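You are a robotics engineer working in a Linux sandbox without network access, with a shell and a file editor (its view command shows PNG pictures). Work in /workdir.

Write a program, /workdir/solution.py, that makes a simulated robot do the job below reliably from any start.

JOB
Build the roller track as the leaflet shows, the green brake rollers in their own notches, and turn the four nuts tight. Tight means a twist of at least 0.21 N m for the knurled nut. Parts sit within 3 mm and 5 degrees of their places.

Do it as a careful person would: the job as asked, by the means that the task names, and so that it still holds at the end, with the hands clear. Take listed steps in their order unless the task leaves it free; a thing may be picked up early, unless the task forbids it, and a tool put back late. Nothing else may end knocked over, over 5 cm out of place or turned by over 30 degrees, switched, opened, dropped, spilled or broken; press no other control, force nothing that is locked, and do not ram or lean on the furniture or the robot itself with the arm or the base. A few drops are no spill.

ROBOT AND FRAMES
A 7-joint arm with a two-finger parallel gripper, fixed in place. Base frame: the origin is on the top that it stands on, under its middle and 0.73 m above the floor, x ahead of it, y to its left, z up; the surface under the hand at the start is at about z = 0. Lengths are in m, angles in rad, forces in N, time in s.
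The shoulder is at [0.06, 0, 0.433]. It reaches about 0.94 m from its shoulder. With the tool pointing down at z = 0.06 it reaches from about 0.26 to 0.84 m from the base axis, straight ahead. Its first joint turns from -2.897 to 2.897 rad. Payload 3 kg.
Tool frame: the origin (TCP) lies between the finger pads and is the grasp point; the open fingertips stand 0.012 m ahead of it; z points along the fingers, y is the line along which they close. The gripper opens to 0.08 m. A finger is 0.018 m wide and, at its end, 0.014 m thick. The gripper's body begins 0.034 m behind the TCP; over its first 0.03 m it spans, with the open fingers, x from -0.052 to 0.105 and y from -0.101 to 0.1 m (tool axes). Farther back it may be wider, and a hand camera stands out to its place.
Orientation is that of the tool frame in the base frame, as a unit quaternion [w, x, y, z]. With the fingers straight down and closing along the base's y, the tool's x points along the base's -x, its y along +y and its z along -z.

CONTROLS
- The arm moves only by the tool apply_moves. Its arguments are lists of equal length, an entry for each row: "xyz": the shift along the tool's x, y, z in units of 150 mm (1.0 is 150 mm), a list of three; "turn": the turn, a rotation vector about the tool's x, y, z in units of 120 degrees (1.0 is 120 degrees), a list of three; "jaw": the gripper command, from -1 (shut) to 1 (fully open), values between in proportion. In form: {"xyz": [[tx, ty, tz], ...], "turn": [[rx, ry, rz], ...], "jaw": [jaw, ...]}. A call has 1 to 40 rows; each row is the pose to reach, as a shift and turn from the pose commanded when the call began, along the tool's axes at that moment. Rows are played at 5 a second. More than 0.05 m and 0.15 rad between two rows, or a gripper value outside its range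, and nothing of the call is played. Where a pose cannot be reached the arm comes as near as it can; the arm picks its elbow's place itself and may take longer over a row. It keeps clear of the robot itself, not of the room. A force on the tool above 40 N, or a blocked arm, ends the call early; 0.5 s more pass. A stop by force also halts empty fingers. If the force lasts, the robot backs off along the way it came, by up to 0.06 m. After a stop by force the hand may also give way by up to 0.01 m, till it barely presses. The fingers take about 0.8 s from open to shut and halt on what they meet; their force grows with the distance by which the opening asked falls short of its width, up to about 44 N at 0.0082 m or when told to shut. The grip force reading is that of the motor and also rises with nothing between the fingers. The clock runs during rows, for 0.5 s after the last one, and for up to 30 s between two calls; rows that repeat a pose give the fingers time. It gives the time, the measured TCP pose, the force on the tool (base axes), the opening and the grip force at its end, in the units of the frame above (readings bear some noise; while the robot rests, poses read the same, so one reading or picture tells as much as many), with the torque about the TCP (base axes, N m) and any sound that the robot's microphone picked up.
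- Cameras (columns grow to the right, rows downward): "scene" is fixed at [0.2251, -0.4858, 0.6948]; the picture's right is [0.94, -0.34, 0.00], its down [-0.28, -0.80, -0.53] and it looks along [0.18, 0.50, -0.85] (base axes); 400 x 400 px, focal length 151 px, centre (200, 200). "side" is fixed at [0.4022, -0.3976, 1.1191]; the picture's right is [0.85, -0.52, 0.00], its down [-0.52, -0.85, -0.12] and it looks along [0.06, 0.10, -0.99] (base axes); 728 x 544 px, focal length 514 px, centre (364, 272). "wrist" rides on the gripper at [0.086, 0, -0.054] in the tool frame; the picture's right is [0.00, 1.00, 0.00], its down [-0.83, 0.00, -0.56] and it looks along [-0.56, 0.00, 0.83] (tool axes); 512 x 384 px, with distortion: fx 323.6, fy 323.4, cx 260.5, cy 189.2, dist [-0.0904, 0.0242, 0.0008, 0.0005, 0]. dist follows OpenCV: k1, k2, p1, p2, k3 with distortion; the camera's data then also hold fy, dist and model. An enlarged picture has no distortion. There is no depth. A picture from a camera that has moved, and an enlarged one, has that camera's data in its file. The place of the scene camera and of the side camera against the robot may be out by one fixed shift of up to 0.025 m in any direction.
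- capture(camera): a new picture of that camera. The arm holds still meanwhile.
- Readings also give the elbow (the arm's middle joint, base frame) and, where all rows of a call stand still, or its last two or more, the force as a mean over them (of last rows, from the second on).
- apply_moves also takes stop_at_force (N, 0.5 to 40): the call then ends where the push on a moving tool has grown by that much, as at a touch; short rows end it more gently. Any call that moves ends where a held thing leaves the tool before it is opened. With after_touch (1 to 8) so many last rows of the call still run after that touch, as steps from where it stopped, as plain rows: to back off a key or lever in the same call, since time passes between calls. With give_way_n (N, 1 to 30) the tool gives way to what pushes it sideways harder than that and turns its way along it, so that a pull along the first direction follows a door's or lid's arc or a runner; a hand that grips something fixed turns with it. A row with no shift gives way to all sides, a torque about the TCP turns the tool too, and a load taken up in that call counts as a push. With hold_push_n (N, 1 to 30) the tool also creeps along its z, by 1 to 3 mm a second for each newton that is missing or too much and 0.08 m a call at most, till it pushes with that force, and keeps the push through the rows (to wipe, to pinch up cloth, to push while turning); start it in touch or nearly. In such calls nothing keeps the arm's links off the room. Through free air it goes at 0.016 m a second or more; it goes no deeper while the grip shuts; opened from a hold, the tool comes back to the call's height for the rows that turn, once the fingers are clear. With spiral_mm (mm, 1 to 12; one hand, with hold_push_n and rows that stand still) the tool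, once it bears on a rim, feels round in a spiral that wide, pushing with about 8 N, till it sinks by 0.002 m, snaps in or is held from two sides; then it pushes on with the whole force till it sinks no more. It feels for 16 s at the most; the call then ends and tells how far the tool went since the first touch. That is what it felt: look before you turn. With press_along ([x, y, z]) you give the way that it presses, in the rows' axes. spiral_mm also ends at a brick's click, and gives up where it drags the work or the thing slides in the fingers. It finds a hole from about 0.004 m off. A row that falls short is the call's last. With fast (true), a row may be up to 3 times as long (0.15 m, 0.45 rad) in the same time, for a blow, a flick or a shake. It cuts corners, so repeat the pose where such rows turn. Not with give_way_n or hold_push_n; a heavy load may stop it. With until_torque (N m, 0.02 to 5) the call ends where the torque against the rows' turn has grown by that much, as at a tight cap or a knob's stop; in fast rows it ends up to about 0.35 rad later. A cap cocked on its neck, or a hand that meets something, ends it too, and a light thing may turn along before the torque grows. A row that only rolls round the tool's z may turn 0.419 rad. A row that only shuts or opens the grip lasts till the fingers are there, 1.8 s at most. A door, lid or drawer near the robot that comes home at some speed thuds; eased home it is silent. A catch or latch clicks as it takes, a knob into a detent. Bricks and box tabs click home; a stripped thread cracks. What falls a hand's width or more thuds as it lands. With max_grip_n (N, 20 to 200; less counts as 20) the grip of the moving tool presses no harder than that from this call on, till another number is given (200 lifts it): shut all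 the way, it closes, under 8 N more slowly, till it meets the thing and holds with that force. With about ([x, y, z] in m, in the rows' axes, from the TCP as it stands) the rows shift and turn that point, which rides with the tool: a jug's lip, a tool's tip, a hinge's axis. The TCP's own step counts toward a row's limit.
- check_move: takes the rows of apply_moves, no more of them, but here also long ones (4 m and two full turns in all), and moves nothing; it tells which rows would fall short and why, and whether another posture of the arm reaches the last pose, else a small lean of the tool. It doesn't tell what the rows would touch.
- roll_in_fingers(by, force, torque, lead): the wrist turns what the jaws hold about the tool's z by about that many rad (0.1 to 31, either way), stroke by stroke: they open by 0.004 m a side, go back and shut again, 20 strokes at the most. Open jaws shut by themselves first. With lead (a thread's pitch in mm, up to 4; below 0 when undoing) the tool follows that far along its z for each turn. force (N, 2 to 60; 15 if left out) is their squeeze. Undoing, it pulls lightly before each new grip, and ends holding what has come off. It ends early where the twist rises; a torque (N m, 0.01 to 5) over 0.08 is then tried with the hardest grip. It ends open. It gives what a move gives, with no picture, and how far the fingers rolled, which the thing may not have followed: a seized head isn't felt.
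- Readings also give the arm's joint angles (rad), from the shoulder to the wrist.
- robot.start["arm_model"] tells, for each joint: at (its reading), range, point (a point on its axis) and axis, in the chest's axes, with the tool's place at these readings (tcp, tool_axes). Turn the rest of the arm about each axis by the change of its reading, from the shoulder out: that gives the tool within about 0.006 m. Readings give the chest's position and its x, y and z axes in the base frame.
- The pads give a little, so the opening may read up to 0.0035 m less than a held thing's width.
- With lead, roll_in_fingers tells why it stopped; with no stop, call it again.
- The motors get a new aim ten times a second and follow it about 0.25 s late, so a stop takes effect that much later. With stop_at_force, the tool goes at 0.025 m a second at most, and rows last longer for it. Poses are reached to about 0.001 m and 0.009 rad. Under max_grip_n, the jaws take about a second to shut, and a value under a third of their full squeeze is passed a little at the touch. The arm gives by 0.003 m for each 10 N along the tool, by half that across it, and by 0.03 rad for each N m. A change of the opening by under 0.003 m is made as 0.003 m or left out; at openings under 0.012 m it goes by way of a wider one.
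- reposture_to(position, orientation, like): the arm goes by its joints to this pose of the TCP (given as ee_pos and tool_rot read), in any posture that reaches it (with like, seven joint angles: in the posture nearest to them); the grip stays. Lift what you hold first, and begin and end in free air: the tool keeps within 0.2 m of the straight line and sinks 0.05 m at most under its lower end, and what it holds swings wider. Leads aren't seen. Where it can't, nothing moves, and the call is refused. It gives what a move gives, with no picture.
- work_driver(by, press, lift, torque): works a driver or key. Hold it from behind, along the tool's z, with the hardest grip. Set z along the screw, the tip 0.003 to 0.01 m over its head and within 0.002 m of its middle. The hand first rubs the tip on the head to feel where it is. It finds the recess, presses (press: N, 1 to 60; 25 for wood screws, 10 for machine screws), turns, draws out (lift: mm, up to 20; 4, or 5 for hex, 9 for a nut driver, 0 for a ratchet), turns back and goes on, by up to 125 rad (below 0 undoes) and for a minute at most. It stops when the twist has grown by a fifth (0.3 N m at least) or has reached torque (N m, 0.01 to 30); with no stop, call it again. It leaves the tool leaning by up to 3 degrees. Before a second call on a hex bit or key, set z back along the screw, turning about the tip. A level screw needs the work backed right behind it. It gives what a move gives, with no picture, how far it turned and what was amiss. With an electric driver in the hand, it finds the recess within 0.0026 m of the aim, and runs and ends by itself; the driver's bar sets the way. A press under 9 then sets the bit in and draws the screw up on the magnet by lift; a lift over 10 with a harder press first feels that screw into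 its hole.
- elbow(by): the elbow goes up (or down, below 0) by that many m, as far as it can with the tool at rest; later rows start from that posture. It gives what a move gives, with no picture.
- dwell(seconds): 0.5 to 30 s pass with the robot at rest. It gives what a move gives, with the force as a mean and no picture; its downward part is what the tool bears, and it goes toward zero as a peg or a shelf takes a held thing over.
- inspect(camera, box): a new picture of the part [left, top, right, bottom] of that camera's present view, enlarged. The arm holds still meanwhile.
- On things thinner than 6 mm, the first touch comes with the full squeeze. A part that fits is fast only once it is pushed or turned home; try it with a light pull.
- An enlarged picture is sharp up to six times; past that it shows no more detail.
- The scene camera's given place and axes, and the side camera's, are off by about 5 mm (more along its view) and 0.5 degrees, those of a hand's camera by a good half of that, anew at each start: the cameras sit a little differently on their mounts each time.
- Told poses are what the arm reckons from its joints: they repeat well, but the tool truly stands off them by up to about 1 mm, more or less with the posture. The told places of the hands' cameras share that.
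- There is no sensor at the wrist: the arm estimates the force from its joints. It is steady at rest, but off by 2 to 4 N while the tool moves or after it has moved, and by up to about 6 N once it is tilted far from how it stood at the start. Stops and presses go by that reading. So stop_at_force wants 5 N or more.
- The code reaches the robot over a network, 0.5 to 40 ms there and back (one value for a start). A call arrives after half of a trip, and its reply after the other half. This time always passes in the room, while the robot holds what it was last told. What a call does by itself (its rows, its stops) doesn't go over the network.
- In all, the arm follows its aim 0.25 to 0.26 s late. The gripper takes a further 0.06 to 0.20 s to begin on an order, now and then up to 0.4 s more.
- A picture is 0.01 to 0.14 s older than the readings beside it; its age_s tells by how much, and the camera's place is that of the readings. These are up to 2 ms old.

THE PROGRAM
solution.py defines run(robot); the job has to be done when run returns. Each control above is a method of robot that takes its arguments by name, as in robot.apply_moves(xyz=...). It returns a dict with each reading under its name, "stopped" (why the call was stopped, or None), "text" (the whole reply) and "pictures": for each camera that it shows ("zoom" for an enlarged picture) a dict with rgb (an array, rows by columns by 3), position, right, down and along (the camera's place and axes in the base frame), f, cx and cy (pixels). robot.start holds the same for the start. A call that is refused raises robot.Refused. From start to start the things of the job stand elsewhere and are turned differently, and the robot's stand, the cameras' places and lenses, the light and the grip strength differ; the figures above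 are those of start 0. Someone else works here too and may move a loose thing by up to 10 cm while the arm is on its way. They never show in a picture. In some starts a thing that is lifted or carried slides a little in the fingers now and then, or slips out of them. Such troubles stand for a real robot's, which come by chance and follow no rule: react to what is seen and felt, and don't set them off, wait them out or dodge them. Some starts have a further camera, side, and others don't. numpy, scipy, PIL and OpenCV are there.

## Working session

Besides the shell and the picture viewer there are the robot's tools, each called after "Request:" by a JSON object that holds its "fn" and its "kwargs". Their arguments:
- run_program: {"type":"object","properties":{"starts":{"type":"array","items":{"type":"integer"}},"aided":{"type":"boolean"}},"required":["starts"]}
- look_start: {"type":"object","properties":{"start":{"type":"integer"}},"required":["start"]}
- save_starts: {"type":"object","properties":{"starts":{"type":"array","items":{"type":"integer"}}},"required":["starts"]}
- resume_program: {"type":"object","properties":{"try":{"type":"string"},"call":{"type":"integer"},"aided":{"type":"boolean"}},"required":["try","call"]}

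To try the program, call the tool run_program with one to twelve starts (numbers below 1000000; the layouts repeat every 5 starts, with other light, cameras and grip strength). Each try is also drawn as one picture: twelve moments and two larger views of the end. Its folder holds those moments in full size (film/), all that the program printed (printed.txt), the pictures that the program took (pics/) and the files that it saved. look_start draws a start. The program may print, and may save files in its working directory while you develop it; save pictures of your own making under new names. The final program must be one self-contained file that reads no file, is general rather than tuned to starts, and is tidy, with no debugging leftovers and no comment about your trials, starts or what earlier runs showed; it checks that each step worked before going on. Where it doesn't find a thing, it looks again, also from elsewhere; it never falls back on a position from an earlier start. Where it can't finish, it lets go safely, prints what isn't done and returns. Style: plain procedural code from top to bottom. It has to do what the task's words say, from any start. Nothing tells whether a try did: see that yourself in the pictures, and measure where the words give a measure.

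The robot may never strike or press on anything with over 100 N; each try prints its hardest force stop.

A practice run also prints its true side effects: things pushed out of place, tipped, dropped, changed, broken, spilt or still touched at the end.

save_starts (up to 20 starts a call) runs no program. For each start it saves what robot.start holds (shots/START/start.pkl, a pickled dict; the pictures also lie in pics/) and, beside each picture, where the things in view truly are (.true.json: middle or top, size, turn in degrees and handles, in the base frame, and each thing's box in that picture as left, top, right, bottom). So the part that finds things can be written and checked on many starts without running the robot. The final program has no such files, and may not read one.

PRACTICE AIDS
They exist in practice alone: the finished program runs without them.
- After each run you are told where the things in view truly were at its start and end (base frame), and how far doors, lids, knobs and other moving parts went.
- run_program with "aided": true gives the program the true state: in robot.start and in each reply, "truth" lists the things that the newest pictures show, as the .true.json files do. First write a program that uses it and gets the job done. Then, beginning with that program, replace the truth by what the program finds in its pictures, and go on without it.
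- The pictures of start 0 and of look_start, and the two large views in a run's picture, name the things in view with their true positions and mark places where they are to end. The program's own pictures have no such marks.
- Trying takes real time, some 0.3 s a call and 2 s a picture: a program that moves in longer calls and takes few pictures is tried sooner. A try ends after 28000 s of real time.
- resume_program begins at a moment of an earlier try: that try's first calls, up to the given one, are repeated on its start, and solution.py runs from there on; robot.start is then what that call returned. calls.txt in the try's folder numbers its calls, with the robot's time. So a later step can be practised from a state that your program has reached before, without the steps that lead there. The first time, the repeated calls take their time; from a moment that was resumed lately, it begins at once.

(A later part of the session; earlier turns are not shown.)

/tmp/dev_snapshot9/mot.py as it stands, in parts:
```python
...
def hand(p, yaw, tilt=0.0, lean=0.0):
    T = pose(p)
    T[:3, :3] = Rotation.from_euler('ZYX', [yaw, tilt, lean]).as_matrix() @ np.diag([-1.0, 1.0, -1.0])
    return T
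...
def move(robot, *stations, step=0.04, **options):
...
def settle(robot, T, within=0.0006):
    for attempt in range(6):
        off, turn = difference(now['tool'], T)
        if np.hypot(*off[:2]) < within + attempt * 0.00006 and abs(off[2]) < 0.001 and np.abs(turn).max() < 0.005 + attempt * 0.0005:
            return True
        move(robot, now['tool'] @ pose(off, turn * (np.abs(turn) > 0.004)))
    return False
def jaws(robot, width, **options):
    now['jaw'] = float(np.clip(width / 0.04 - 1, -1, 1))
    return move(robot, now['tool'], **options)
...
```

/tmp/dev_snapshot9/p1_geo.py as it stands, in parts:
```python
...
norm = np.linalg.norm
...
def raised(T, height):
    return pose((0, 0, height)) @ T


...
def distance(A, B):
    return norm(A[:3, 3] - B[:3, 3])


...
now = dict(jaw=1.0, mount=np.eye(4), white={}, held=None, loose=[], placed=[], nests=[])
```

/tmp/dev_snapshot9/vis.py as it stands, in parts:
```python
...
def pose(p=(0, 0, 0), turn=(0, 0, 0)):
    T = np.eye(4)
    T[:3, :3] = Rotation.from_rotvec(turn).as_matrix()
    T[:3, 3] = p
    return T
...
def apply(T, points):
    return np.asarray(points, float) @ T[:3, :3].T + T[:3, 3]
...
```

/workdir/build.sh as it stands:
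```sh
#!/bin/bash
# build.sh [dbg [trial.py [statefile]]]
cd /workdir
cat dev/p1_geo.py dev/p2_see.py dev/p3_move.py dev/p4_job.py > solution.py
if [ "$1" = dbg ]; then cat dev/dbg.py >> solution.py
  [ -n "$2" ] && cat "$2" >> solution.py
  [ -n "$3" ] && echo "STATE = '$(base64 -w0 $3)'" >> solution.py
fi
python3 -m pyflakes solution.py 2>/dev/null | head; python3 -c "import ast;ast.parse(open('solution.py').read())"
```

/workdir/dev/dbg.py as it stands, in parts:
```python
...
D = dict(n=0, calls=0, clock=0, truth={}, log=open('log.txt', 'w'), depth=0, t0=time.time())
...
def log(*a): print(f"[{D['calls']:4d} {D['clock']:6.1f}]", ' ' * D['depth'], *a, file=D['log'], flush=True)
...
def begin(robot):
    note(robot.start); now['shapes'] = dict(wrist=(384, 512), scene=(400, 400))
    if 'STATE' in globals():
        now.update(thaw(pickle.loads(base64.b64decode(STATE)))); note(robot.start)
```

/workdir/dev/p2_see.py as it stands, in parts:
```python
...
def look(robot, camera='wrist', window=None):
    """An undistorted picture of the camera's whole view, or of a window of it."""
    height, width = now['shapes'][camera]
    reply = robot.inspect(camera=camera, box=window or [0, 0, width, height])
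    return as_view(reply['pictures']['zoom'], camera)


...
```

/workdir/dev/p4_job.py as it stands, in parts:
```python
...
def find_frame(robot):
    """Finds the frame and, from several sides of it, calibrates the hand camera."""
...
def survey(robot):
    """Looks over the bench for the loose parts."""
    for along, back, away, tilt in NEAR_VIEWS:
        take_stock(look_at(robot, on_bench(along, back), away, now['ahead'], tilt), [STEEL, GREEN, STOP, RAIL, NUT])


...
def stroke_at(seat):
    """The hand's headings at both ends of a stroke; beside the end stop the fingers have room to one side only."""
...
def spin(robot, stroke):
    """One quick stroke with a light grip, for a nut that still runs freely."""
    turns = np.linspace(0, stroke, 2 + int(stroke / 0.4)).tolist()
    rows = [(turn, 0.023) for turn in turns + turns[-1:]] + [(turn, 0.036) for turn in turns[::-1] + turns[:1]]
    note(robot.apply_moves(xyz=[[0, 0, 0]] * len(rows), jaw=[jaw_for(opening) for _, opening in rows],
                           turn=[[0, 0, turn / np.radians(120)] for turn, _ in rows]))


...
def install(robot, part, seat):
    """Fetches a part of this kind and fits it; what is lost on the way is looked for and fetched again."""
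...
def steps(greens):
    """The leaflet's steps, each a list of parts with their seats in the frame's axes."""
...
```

View /workdir/v/a.png

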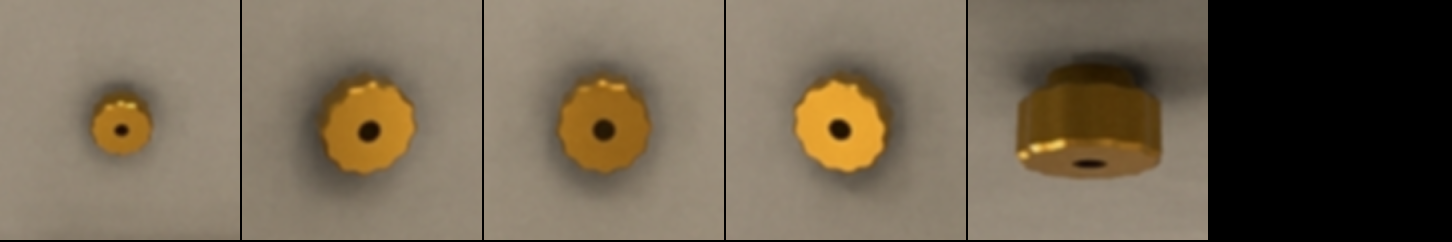

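```bash
cd /workdir; ./lg 052_start48 610 640 200 | sed -e "s/{'by.*'lead': 1.0}//" | cut -c1-170; ./lg 052_start49 314 322 330
```

```text
[ 610 1145.0] . roll_ 0  [660.7,-286.2,78.6,93.1,-0.2,0.2] w 0.0425 F [-0.8,-1.4,0.8] M -0.04 q [-0.7,0.9,0.3,1.6,-0.4,0.6
[ 611 1146.9] . apply 7 [660.7,-286.1,78.9,144.6,-0.1,-0.2] w 0.0355 F [0.6,-1.4,1.1] M -0.06 q [-0.8,1.0,0.4,1.6,-0.6,0.7,-2.6] 
[ 612 1162.0] . roll_ 0  [660.6,-286.0,78.9,123.7,0.0,0.0] w 0.0425 F [1.2,-0.5,0.4] M -0.12 q [-0.8,1.0,0.3,1.6,-0.5,0.6,
[ 613 1163.1] . apply 3 [660.6,-286.3,78.8,145.0,0.1,0.1] w 0.0365 F [-0.3,-0.2,0.3] M -0.07
[ 614 1177.9] . roll_ 0  [661.0,-286.4,79.4,124.1,-0.1,0.1] w 0.0415 F [0.2,0.2,-0.6] M -0.06 q [-0.8,1.0,0.3,1.6,-0.5,0.6
[ 615 1179.0] . apply 3 [660.7,-285.0,78.8,144.7,0.0,0.1] w 0.0355 F [0.7,-1.1,0.1] M -0.04
[ 616 1186.5] . roll_ 0  [661.4,-284.8,79.4,93.0,-0.2,-0.0] w 0.0425 F [-0.4,-0.1,-0.3] M -0.1 q [-0.7,0.9,0.3,1.6,-0.4,0.
[ 617 1188.4] . apply 7 [661.0,-286.3,78.6,144.8,-0.1,-0.2] w 0.0365 F [1.3,-0.9,2.0] M -0.27 q [-0.8,1.0,0.4,1.6,-0.6,0.7,-2.6] 
[ 618 1203.2] . roll_ 0  [660.8,-286.2,78.3,94.4,-0.2,-0.0] w 0.0423 F [0.4,-1.9,0.6] M -0.06 q [-0.7,0.9,0.3,1.6,-0.4,0.6
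[ 619 1205.1] . apply 7 [660.6,-286.4,79.4,144.8,0.1,0.2] w 0.0363 F [0.3,-0.9,-0.5] M -0.19 q [-0.8,1.0,0.4,1.6,-0.6,0.7,-2.6] 
[ 620 1211.9] . roll_ 0  [660.8,-286.0,79.1,93.1,-0.2,-0.0] w 0.0414 F [0.9,0.5,-0.2] M -0.1 q [-0.7,0.9,0.3,1.7,-0.4,0.6,
[ 621 1213.8] . apply 7 [660.8,-285.4,78.6,144.8,0.2,0.2] w 0.0364 F [-0.4,-1.1,0.5] M -0.07 q [-0.8,1.0,0.4,1.6,-0.6,0.6,-2.6] 
[ 622 1221.6] . roll_ 0  [661.5,-285.5,79.0,93.3,0.4,0.3] w 0.0414 F [0.0,-0.9,0.1] M -0.13 q [-0.7,0.9,0.2,1.6,-0.4,0.6,-
[ 623 1223.5] . apply 7 [660.7,-286.2,79.1,144.4,0.0,0.0] w 0.0364 F [1.4,-0.3,1.0] M -0.26 q [-0.8,1.0,0.4,1.6,-0.6,0.7,-2.6] 
[ 624 1238.4] . roll_ 0  [660.8,-286.5,79.0,121.8,0.4,0.0] w 0.0415 F [1.6,-0.4,1.3] M -0.15 q [-0.8,1.0,0.3,1.6,-0.5,0.6,
[ 625 1239.5] . apply 3 [660.2,-285.7,78.9,144.6,-0.1,-0.1] w 0.0365 F [-0.5,-0.9,0.7] M -0.12
[ 626 1253.7] . roll_ 0  [660.6,-285.9,78.7,93.6,-0.2,-0.0] w 0.0413 F [-0.4,-0.9,-0.2] M -0.17 q [-0.7,0.9,0.3,1.6,-0.4,0
[ 627 1255.6] . apply 7 [661.2,-285.3,78.9,144.6,0.2,0.3] w 0.0363 F [0.1,0.2,1.0] M -0.24 q [-0.8,1.0,0.4,1.6,-0.6,0.7,-2.6] 
[ 628 1263.0] . roll_ 0  [661.5,-286.1,79.4,93.2,-0.2,0.1] w 0.0413 F [0.3,-0.2,0.2] M -0.15 q [-0.7,0.9,0.3,1.6,-0.4,0.6,
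[ 629 1264.9] . apply 7 [660.3,-285.7,78.6,144.5,0.1,0.3] w 0.0363 F [1.6,-0.9,0.1] M -0.22 q [-0.8,1.0,0.4,1.6,-0.6,0.7,-2.6] 
[ 630 1272.4] . roll_ 0  [661.0,-285.4,79.0,93.0,0.4,0.3] w 0.0413 F [0.9,-0.6,0.5] M -0.11 q [-0.7,0.9,0.2,1.7,-0.4,0.6,-
[ 631 1274.3] . apply 7 [660.6,-285.9,78.9,144.5,0.1,-0.1] w 0.0363 F [1.6,-1.1,-0.3] M -0.19 q [-0.8,1.0,0.4,1.6,-0.6,0.7,-2.6] 
[ 632 1285.7] . roll_ 0  [660.7,-286.1,78.6,142.0,0.1,-0.0] w 0.042 F [2.2,-0.2,-0.6] M -0.26 q [-0.8,1.0,0.4,1.6,-0.6,0.6
[ 633 1286.9] . apply 1 [660.3,-285.8,79.2,144.7,0.1,-0.0] w 0.036 F [2.0,-0.4,-1.6] M -0.16
[ 634 1288.0] . apply 1 [660.3,-285.9,79.2,144.8,0.1,-0.0] w 0.0264 F [1.0,-0.8,-1.6] M -0.12
[ 635 1290.6] . apply 10 [660.1,-285.0,79.3,121.8,0.1,-0.1] w 0.0274 F [-1.0,-1.2,0.5] M 0.09 q [-0.8,0.9,0.3,1.6,-0.5,0.6,-2.3] 
[ 636 1292.0] . apply 1 [660.1,-285.0,79.3,121.6,0.1,-0.1] w 0.0364 F [-0.7,-1.5,0.1] M -0.01
[ 637 1292.9] . apply 2 [660.1,-284.8,108.8,121.6,0.1,-0.1] w 0.0364 F [0.3,-1.4,-0.1] M -0.22
[ 638 1294.0] . apply 1 [660.1,-284.8,108.7,121.6,0.1,-0.1] w 0.08 F [0.4,-1.4,0.3] M -0.2
[ 638 1294.0] <- tighten (True,True)
[ 638 1294.0] sits_right (,nut,[186.0,-81.0,71.0,0.0,0.0,0.0])
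[ 639 1294.0] view 69 wrist
[ 639 1294.0] fit ((view69),nut,[660.7,-285.8,71.0,-0.0,0.0,0.0]) -> ([660.6,-286.0,71.8,-0.0,0.0,0.0],0.8338)
[ 639 1294.0] <- sits_right True
[ 639 1294.0] <- install True
[ 639 1294.0] install (,nut,[186.0,81.0,71.0,0.0,0.0,0.0])
[ 639 1294.0] locate (,nut,[8.6,-140.8,8.7,78.4,0.0,0.0])
[ 640 1300.0] . apply 27 [-126.9,-233.5,137.5,90.5,-0.2,0.2] w 0.08 F [1.4,-0.4,0.8] M -0.12 q [-2.5,0.2,0.0,2.9,-0.7,0.0,-3.3] 
[ 314 350.4] . apply 1 [321.6,-402.8,18.2,2.4,-0.0,0.3] w 0.0198 F [-0.5,-0.2,0.5] M -0.06
[ 315 351.3] . apply 2 [320.9,-403.3,49.6,2.3,-0.1,0.3] w 0.0198 F [0.7,-1.8,-1.5] M -0.17
[ 315 351.3] <- pick True
[ 315 351.3] insert (,[0.0,-81.0,54.0,0.0,0.0,0.0])
[ 316 353.8] . apply 9 [476.3,-285.3,112.2,0.3,-0.1,-0.0] w 0.0198 F [-1.1,-2.8,-1.2] M -0.15 q [-0.7,0.5,0.0,2.3,-0.1,0.3,-0.6] 
[ 317 353.8] view 56 wrist
[ 317 353.8] held [476.3,-285.4,103.0,0.4,0.1,-0.0] in [-0.0,-0.1,-9.2,0.1,0.2,0.0]
[ 317 353.8] fit ((view56),frame,[475.5,-205.2,0.0,0.0,0.0,0.0]) -> ([475.3,-205.2,0.0,0.0,0.0,0.0],0.878)
[ 317 353.8] <- aim [475.4,-286.1,63.2,180.0,0.2,180.0]
[ 318 355.3] . apply 3 s15 [475.0,-286.2,98.3,-0.1,-0.1,0.0] w 0.0198 F [-0.7,0.7,0.0] M -0.13
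[ 319 363.3] . apply 40 s9 [474.9,-286.2,63.2,-0.1,-0.1,0.0] w 0.0198 F [-0.4,-0.8,0.0] M -0.09 q [-0.6,0.7,0.0,2.3,-0.1,0.2,-0.5] stopped in row 38: the force on the tool passed its limit at 40 N (the readings are from after the stop); the commanded pose is now the measured one 
[ 319 363.3] <- insert True
[ 320 364.7] . apply 1 [474.8,-286.1,63.1,-0.1,-0.1,0.0] w 0.0288 F [0.0,-1.4,-0.7] M -0.2
[ 321 365.6] . apply 2 [474.2,-285.9,92.7,-0.1,-0.1,0.0] w 0.0288 F [0.6,-1.0,-0.9] M -0.26
[ 322 366.9] . apply 1 [474.6,-286.2,93.1,-0.1,-0.1,0.0] w 0.08 F [0.2,-0.8,-0.4] M -0.23
[ 322 366.9] sits_right (,rail,[0.0,-81.0,54.0,0.0,0.0,0.0])
```

```bash
cd /workdir; cat > dev/t_t.py <<'EOF'
# torque against the nut's true angle
def nut_yaw(p):
    t = [t for t in D['truth'] if 'nut' in t['name'] and norm(np.array(t['centre'][:2]) - p[:2]) < .01]
    return (t[0]['yaw'], {k: v for k, v in t[0].items() if k not in ('name', 'box', 'corners')}) if t else (None, None)
def tighten(robot, seat):
    first, last = stroke_at(seat)
    start = hand(apply(now['frame'] @ seat, (0, 0, 0.008)), first); p = start[:3, 3]
    now['held'] = None
    jaws(robot, 0.036); move(robot, start); settle(robot, start)
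    ys = []
    for turned in np.arange(0, 44, first - last):
        move(robot, start)
        if distance(now['tool'], start) > 0.002: settle(robot, start)
        spin(robot, first - last)
        if turned > 32: look(robot); ys.append(nut_yaw(p)[0])
    log('RES spins', ys, nut_yaw(p)[1])
    for sign in (1, 1, -1):
        move(robot, start); settle(robot, start)
        if sign < 0: move(robot, start @ pose(turn=(0, 0, .7)))
        base = now['reply']['torque'][2]
        jaws(robot, 0); o = []
        for k in range(16):
            move(robot, now['tool'] @ pose(turn=(0, 0, sign * .045)))
            o.append(f"{now['reply']['torque'][2]:.2f}/{nut_yaw(p)[0]:.0f}")
        g = now['reply']['gripper_force']
        jaws(robot, .036); look(robot)
        log('RES', sign, 'base', base, ' '.join(o), 'rel', now['reply']['torque'][2], nut_yaw(p)[0], 'grip', g)
    move(robot, raised(now['tool'], 0.03), step=0.015); jaws(robot, 0.08)
    return True, True
def trial(robot):
    begin(robot)
    find_frame(robot); survey(robot)
    todo = steps([1, 4])
    for part, seat in (todo[1][1], todo[2][0], todo[2][2]): install(robot, part, seat)
EOF
./build.sh dbg dev/t_t.py
```

```text
(no output)
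```

Request:
{"fn": "run_program", "kwargs": {"starts": [48,47,53], "aided": true}}

```text
start 48: the program ran to its end; ended at 524 s after 386 calls; force stops 0; side effects: none; picture: runs/053_start48/film.png
truly, at the start (base frame, m): steel roller middle [0.213, -0.208, 0.026], turned 0.0 degrees; steel roller middle [0.783, -0.208, 0.026], turned 0.0 degrees; steel roller middle [0.121, -0.208, 0.026], turned 0.0 degrees; green brake roller middle [0.829, -0.208, 0.026], turned 0.0 degrees; steel roller middle [0.737, -0.208, 0.026], turned 0.0 degrees; steel roller middle [0.075, -0.208, 0.026], turned 0.0 degrees; green brake roller middle [0.875, -0.208, 0.026], turned 0.0 degrees; steel roller middle [0.167, -0.208, 0.026], turned 0.0 degrees; end stop middle [-0.045, -0.25, 0.038], turned 0.0 degrees; guide rail middle [0.254, -0.381, 0.009], turned 9.0 degrees; guide rail middle [0.689, -0.389, 0.009], turned 13.0 degrees; knurled nut middle [0.02, -0.406, 0.009], turned -85.0 degrees; knurled nut middle [-0.005, -0.29, 0.009], turned -92.0 degrees; knurled nut middle [0.023, -0.207, 0.009], turned -111.0 degrees; knurled nut middle [0.009, -0.142, 0.009], turned -52.0 degrees
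truly, at the end (base frame, m): steel roller middle [0.213, -0.208, 0.026], turned 0.0 degrees; steel roller middle [0.783, -0.208, 0.026], turned 0.0 degrees; steel roller middle [0.121, -0.208, 0.026], turned 0.0 degrees; green brake roller middle [0.829, -0.208, 0.026], turned 0.0 degrees; steel roller middle [0.737, -0.208, 0.026], turned 0.0 degrees; steel roller middle [0.075, -0.208, 0.026], turned 0.0 degrees; green brake roller middle [0.875, -0.208, 0.026], turned 0.0 degrees; steel roller middle [0.167, -0.208, 0.026], turned 0.0 degrees; end stop middle [-0.045, -0.25, 0.038], turned 0.0 degrees; guide rail middle [0.254, -0.381, 0.009], turned 9.0 degrees; guide rail middle [0.475, -0.286, 0.054], turned 0.0 degrees; knurled nut middle [0.289, -0.286, 0.072], turned -60.0 degrees; knurled nut middle [0.661, -0.286, 0.071], turned -13.0 degrees; knurled nut middle [0.023, -0.207, 0.009], turned -111.0 degrees; knurled nut middle [0.009, -0.142, 0.009], turned -52.0 degrees; red lead middle [1.016, -0.316, 0.003]
clock 523.9 calls 386 views 48 real 556 j5 (1.154, 162)

start 47: the program ran to its end; ended at 517 s after 382 calls; force stops 0; side effects: none; picture: runs/053_start47/film.png
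truly, at the start (base frame, m): steel roller middle [0.213, -0.208, 0.026], turned 0.0 degrees; steel roller middle [0.783, -0.208, 0.026], turned 0.0 degrees; steel roller middle [0.121, -0.208, 0.026], turned 0.0 degrees; green brake roller middle [0.829, -0.208, 0.026], turned 0.0 degrees; steel roller middle [0.737, -0.208, 0.026], turned 0.0 degrees; steel roller middle [0.075, -0.208, 0.026], turned 0.0 degrees; green brake roller middle [0.875, -0.208, 0.026], turned 0.0 degrees; steel roller middle [0.167, -0.208, 0.026], turned 0.0 degrees; end stop middle [-0.045, -0.25, 0.038], turned 0.0 degrees; guide rail middle [0.256, -0.392, 0.009], turned 13.0 degrees; guide rail middle [0.726, -0.342, 0.009], turned -2.0 degrees; knurled nut middle [0.018, -0.32, 0.009], turned -85.0 degrees; knurled nut middle [0.015, -0.374, 0.009], turned -110.0 degrees; knurled nut middle [0.015, -0.255, 0.009], turned -73.0 degrees; knurled nut middle [0.011, -0.156, 0.009], turned -111.0 degrees
truly, at the end (base frame, m): steel roller middle [0.213, -0.208, 0.026], turned 0.0 degrees; steel roller middle [0.783, -0.208, 0.026], turned 0.0 degrees; steel roller middle [0.121, -0.208, 0.026], turned 0.0 degrees; green brake roller middle [0.829, -0.208, 0.026], turned 0.0 degrees; steel roller middle [0.737, -0.208, 0.026], turned 0.0 degrees; steel roller middle [0.075, -0.208, 0.026], turned 0.0 degrees; green brake roller middle [0.875, -0.208, 0.026], turned 0.0 degrees; steel roller middle [0.167, -0.208, 0.026], turned 0.0 degrees; end stop middle [-0.045, -0.25, 0.038], turned 0.0 degrees; guide rail middle [0.256, -0.392, 0.009], turned 13.0 degrees; guide rail middle [0.475, -0.286, 0.054], turned 0.0 degrees; knurled nut middle [0.661, -0.286, 0.072], turned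 -13.0 degrees; knurled nut middle [0.289, -0.286, 0.071], turned -106.0 degrees; knurled nut middle [0.015, -0.255, 0.009], turned -73.0 degrees; knurled nut middle [0.011, -0.156, 0.009], turned -111.0 degrees; track leaflet middle [0.572, 0.057, 0.133], turned -5.0 degrees
clock 517.1 calls 382 views 48 real 568 j5 (1.312, 158)

start 53: the program ran to its end; ended at 528 s after 385 calls; force stops 0; side effects: none; picture: runs/053_start53/film.png
truly, at the start (base frame, m): steel roller middle [0.213, -0.208, 0.026], turned 0.0 degrees; steel roller middle [0.783, -0.208, 0.026], turned 0.0 degrees; steel roller middle [0.121, -0.208, 0.026], turned 0.0 degrees; green brake roller middle [0.829, -0.208, 0.026], turned 0.0 degrees; steel roller middle [0.737, -0.208, 0.026], turned 0.0 degrees; steel roller middle [0.075, -0.208, 0.026], turned 0.0 degrees; green brake roller middle [0.875, -0.208, 0.026], turned 0.0 degrees; steel roller middle [0.167, -0.208, 0.026], turned 0.0 degrees; end stop middle [-0.045, -0.25, 0.038], turned 0.0 degrees; guide rail middle [0.254, -0.381, 0.009], turned 9.0 degrees; guide rail middle [0.689, -0.389, 0.009], turned 13.0 degrees; knurled nut middle [0.02, -0.406, 0.009], turned -85.0 degrees; knurled nut middle [-0.005, -0.29, 0.009], turned -92.0 degrees; knurled nut middle [0.023, -0.207, 0.009], turned -111.0 degrees; knurled nut middle [0.009, -0.142, 0.009], turned -52.0 degrees
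truly, at the end (base frame, m): steel roller middle [0.213, -0.208, 0.026], turned 0.0 degrees; steel roller middle [0.783, -0.208, 0.026], turned 0.0 degrees; steel roller middle [0.121, -0.208, 0.026], turned 0.0 degrees; green brake roller middle [0.829, -0.208, 0.026], turned 0.0 degrees; steel roller middle [0.737, -0.208, 0.026], turned 0.0 degrees; steel roller middle [0.075, -0.208, 0.026], turned 0.0 degrees; green brake roller middle [0.875, -0.208, 0.026], turned 0.0 degrees; steel roller middle [0.167, -0.208, 0.026], turned 0.0 degrees; end stop middle [-0.045, -0.25, 0.038], turned 0.0 degrees; guide rail middle [0.254, -0.381, 0.009], turned 9.0 degrees; guide rail middle [0.475, -0.286, 0.054], turned 0.0 degrees; knurled nut middle [0.289, -0.286, 0.071], turned -61.0 degrees; knurled nut middle [0.661, -0.286, 0.071], turned -14.0 degrees; knurled nut middle [0.023, -0.207, 0.009], turned -111.0 degrees; knurled nut middle [0.009, -0.142, 0.009], turned -52.0 degrees; red lead middle [1.016, -0.316, 0.003]
clock 528.0 calls 385 views 48 real 576 j5 (1.169, 119)
```

```bash
cd /workdir; grep -h RES runs/053_*/log.txt | cut -c14-330
```

```text
   RES spins [151.0, 61.0, -40.0, -110.0, -115.0, -119.0, -120.0] {'centre': [0.289, -0.286, 0.071], 'size': [0.028, 0.028, 0.017], 'yaw': -120.0, 'tilt': 0, 'foot_top_z': [0.063, 0.08]}
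   RES 1 base 0.05 0.06/-120 0.04/-120 -0.07/-120 -0.12/-120 -0.03/-120 0.48/-120 0.43/-121 0.49/-124 0.50/-124 0.33/-124 0.44/-124 0.55/-124 0.41/-125 0.28/-125 0.25/-125 0.25/-125 rel 0.0 -125.0 grip 37.0
   RES 1 base 0.01 0.04/-125 0.08/-125 0.14/-125 0.05/-125 -0.07/-125 -0.13/-125 0.06/-125 0.36/-125 0.62/-125 0.47/-125 0.51/-125 0.37/-126 0.23/-126 0.33/-126 0.37/-126 0.22/-126 rel -0.01 -126.0 grip 37.0
   RES -1 base -0.16 -0.14/-126 -0.14/-126 0.00/-126 0.05/-126 0.04/-126 0.06/-126 0.12/-126 -0.36/-126 -0.46/-125 -0.38/-122 -0.49/-120 -0.35/-117 -0.22/-114 -0.23/-112 -0.29/-109 -0.20/-106 rel -0.04 -106.0 grip 37.1
   RES spins [-19.0, -65.0, -109.0, -154.0, 160.0, 115.0, 70.0, 26.0, -20.0, -50.0, -50.0, -51.0, -52.0] {'centre': [0.661, -0.286, 0.071], 'size': [0.028, 0.028, 0.017], 'yaw': -52.0, 'tilt': 0, 'foot_top_z': [0.063, 0.08]}
   RES 1 base -0.03 0.32/-52 0.33/-52 0.50/-52 0.41/-53 0.21/-53 0.25/-53 0.26/-53 0.17/-53 0.03/-53 0.10/-53 0.06/-53 -0.05/-53 -0.09/-53 -0.23/-53 -0.06/-53 0.49/-53 rel 0.01 -53.0 grip 36.8
   RES 1 base 0.09 0.54/-55 0.45/-56 0.32/-56 0.34/-56 0.32/-56 0.22/-57 0.31/-57 0.15/-57 0.19/-57 0.08/-57 -0.02/-57 0.16/-57 -0.01/-57 -0.06/-57 -0.17/-57 -0.09/-57 rel 0.11 -57.0 grip 37.5
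   RES -1 base 0.05 -0.49/-54 -0.23/-52 -0.43/-49 -0.30/-46 -0.28/-43 -0.16/-41 -0.12/-38 -0.27/-35 -0.14/-32 -0.13/-29 -0.09/-26 -0.14/-23 -0.03/-21 0.03/-18 -0.11/-15 -0.02/-13 rel 0.0 -13.0 grip 36.8
   RES spins [-174.0, 82.0, -28.0, -87.0, -92.0, -93.0, -94.0] {'centre': [0.289, -0.286, 0.071], 'size': [0.028, 0.028, 0.017], 'yaw': -94.0, 'tilt': 0, 'foot_top_z': [0.063, 0.08]}
   RES 1 base -0.23 0.01/-94 0.10/-94 0.14/-95 0.10/-95 -0.07/-95 -0.09/-95 0.03/-95 -0.01/-95 -0.19/-95 -0.21/-95 -0.17/-95 -0.22/-95 -0.14/-95 0.34/-95 0.30/-97 0.33/-97 rel -0.16 -97.0 grip 27.8
   RES 1 base -0.16 -0.02/-97 0.13/-98 0.06/-98 0.10/-98 -0.04/-98 -0.02/-98 0.01/-98 -0.12/-98 -0.13/-98 -0.12/-98 -0.30/-98 -0.13/-98 -0.37/-98 0.03/-98 0.28/-98 0.35/-98 rel -0.07 -98.0 grip 27.7
   RES -1 base -0.14 -0.14/-98 -0.38/-97 -0.53/-95 -0.49/-93 -0.35/-90 -0.38/-87 -0.40/-85 -0.30/-82 -0.40/-79 -0.12/-76 -0.16/-73 -0.21/-70 -0.01/-68 -0.28/-65 -0.08/-63 -0.08/-60 rel -0.08 -60.0 grip 27.9
   RES spins [70.0, 25.0, -19.0, -65.0, -110.0, -155.0, 160.0, 115.0, 70.0, 25.0, -19.0, -27.0, -29.0] {'centre': [0.661, -0.286, 0.071], 'size': [0.028, 0.028, 0.017], 'yaw': -29.0, 'tilt': 0, 'foot_top_z': [0.063, 0.08]}
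   RES 1 base -0.18 0.01/-29 0.02/-29 -0.15/-29 -0.06/-29 -0.29/-29 -0.04/-29 0.42/-30 0.34/-32 0.17/-35 0.41/-36 0.32/-37 0.39/-37 0.23/-37 0.17/-37 0.23/-37 0.12/-38 rel -0.19 -38.0 grip 28.2
   RES 1 base -0.14 0.06/-38 0.07/-38 -0.07/-38 -0.19/-38 -0.19/-38 -0.17/-38 -0.25/-38 -0.20/-38 -0.08/-38 0.27/-38 0.52/-39 0.34/-39 0.16/-39 0.22/-39 0.25/-39 0.17/-40 rel -0.08 -40.0 grip 27.4
   RES -1 base 0.01 -0.09/-40 -0.15/-40 -0.19/-40 0.01/-40 -0.18/-40 -0.60/-39 -0.32/-37 -0.33/-34 -0.45/-31 -0.28/-29 -0.37/-26 -0.31/-24 -0.21/-21 -0.23/-18 -0.26/-15 -0.27/-13 rel -0.14 -13.0 grip 27.7
   RES spins [-165.0, 106.0, 15.0, -74.0, -82.0, -84.0, -85.0] {'centre': [0.289, -0.286, 0.071], 'size': [0.028, 0.028, 0.017], 'yaw': -85.0, 'tilt': 0, 'foot_top_z': [0.063, 0.08]}
   RES 1 base -0.04 0.32/-85 0.10/-86 0.07/-86 0.13/-86 0.06/-86 -0.21/-86 -0.29/-85 0.04/-85 -0.04/-85 0.59/-85 0.75/-87 0.66/-88 0.46/-88 0.52/-88 0.55/-89 0.40/-89 rel 0.16 -89.0 grip 36.4
   RES 1 base 0.19 0.32/-89 0.38/-89 0.35/-89 0.31/-89 0.40/-89 -0.04/-89 0.10/-89 0.12/-89 -0.22/-89 -0.17/-89 0.13/-89 0.59/-90 0.53/-90 0.50/-90 0.52/-90 0.65/-90 rel 0.27 -91.0 grip 36.9
   RES -1 base 0.29 0.39/-91 0.34/-91 0.13/-91 -0.07/-91 -0.26/-90 -0.48/-88 -0.43/-86 -0.55/-83 -0.43/-81 -0.27/-78 0.05/-75 -0.05/-72 -0.02/-69 0.24/-66 0.14/-64 0.23/-61 rel 0.26 -61.0 grip 37.1
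   RES spins [24.0, -20.0, -65.0, -110.0, -155.0, 160.0, 115.0, 70.0, 25.0, -19.0, -29.0, -30.0, -33.0] {'centre': [0.661, -0.286, 0.071], 'size': [0.028, 0.028, 0.017], 'yaw': -33.0, 'tilt': 0, 'foot_top_z': [0.063, 0.08]}
   RES 1 base 0.09 0.41/-33 0.07/-33 0.12/-33 0.03/-33 -0.07/-33 0.03/-33 0.05/-33 0.51/-33 0.47/-35 0.65/-37 0.88/-39 0.70/-41 0.61/-41 0.49/-42 0.63/-42 0.33/-42 rel 0.09 -42.0 grip 37.4
   RES 1 base 0.16 0.33/-42 0.38/-42 0.39/-42 0.32/-42 0.32/-42 0.22/-42 0.04/-42 0.11/-42 -0.12/-42 0.01/-42 0.29/-42 0.51/-42 0.66/-44 0.55/-44 0.57/-44 0.59/-44 rel 0.18 -44.0 grip 37.1
   RES -1 base -0.06 0.23/-44 0.23/-44 0.21/-44 -0.20/-44 -0.19/-43 -0.14/-41 -0.29/-38 -0.01/-35 -0.23/-32 -0.17/-30 -0.18/-27 0.16/-24 0.03/-22 -0.14/-19 0.30/-16 0.01/-14 rel 0.12 -14.0 grip 37.1
```

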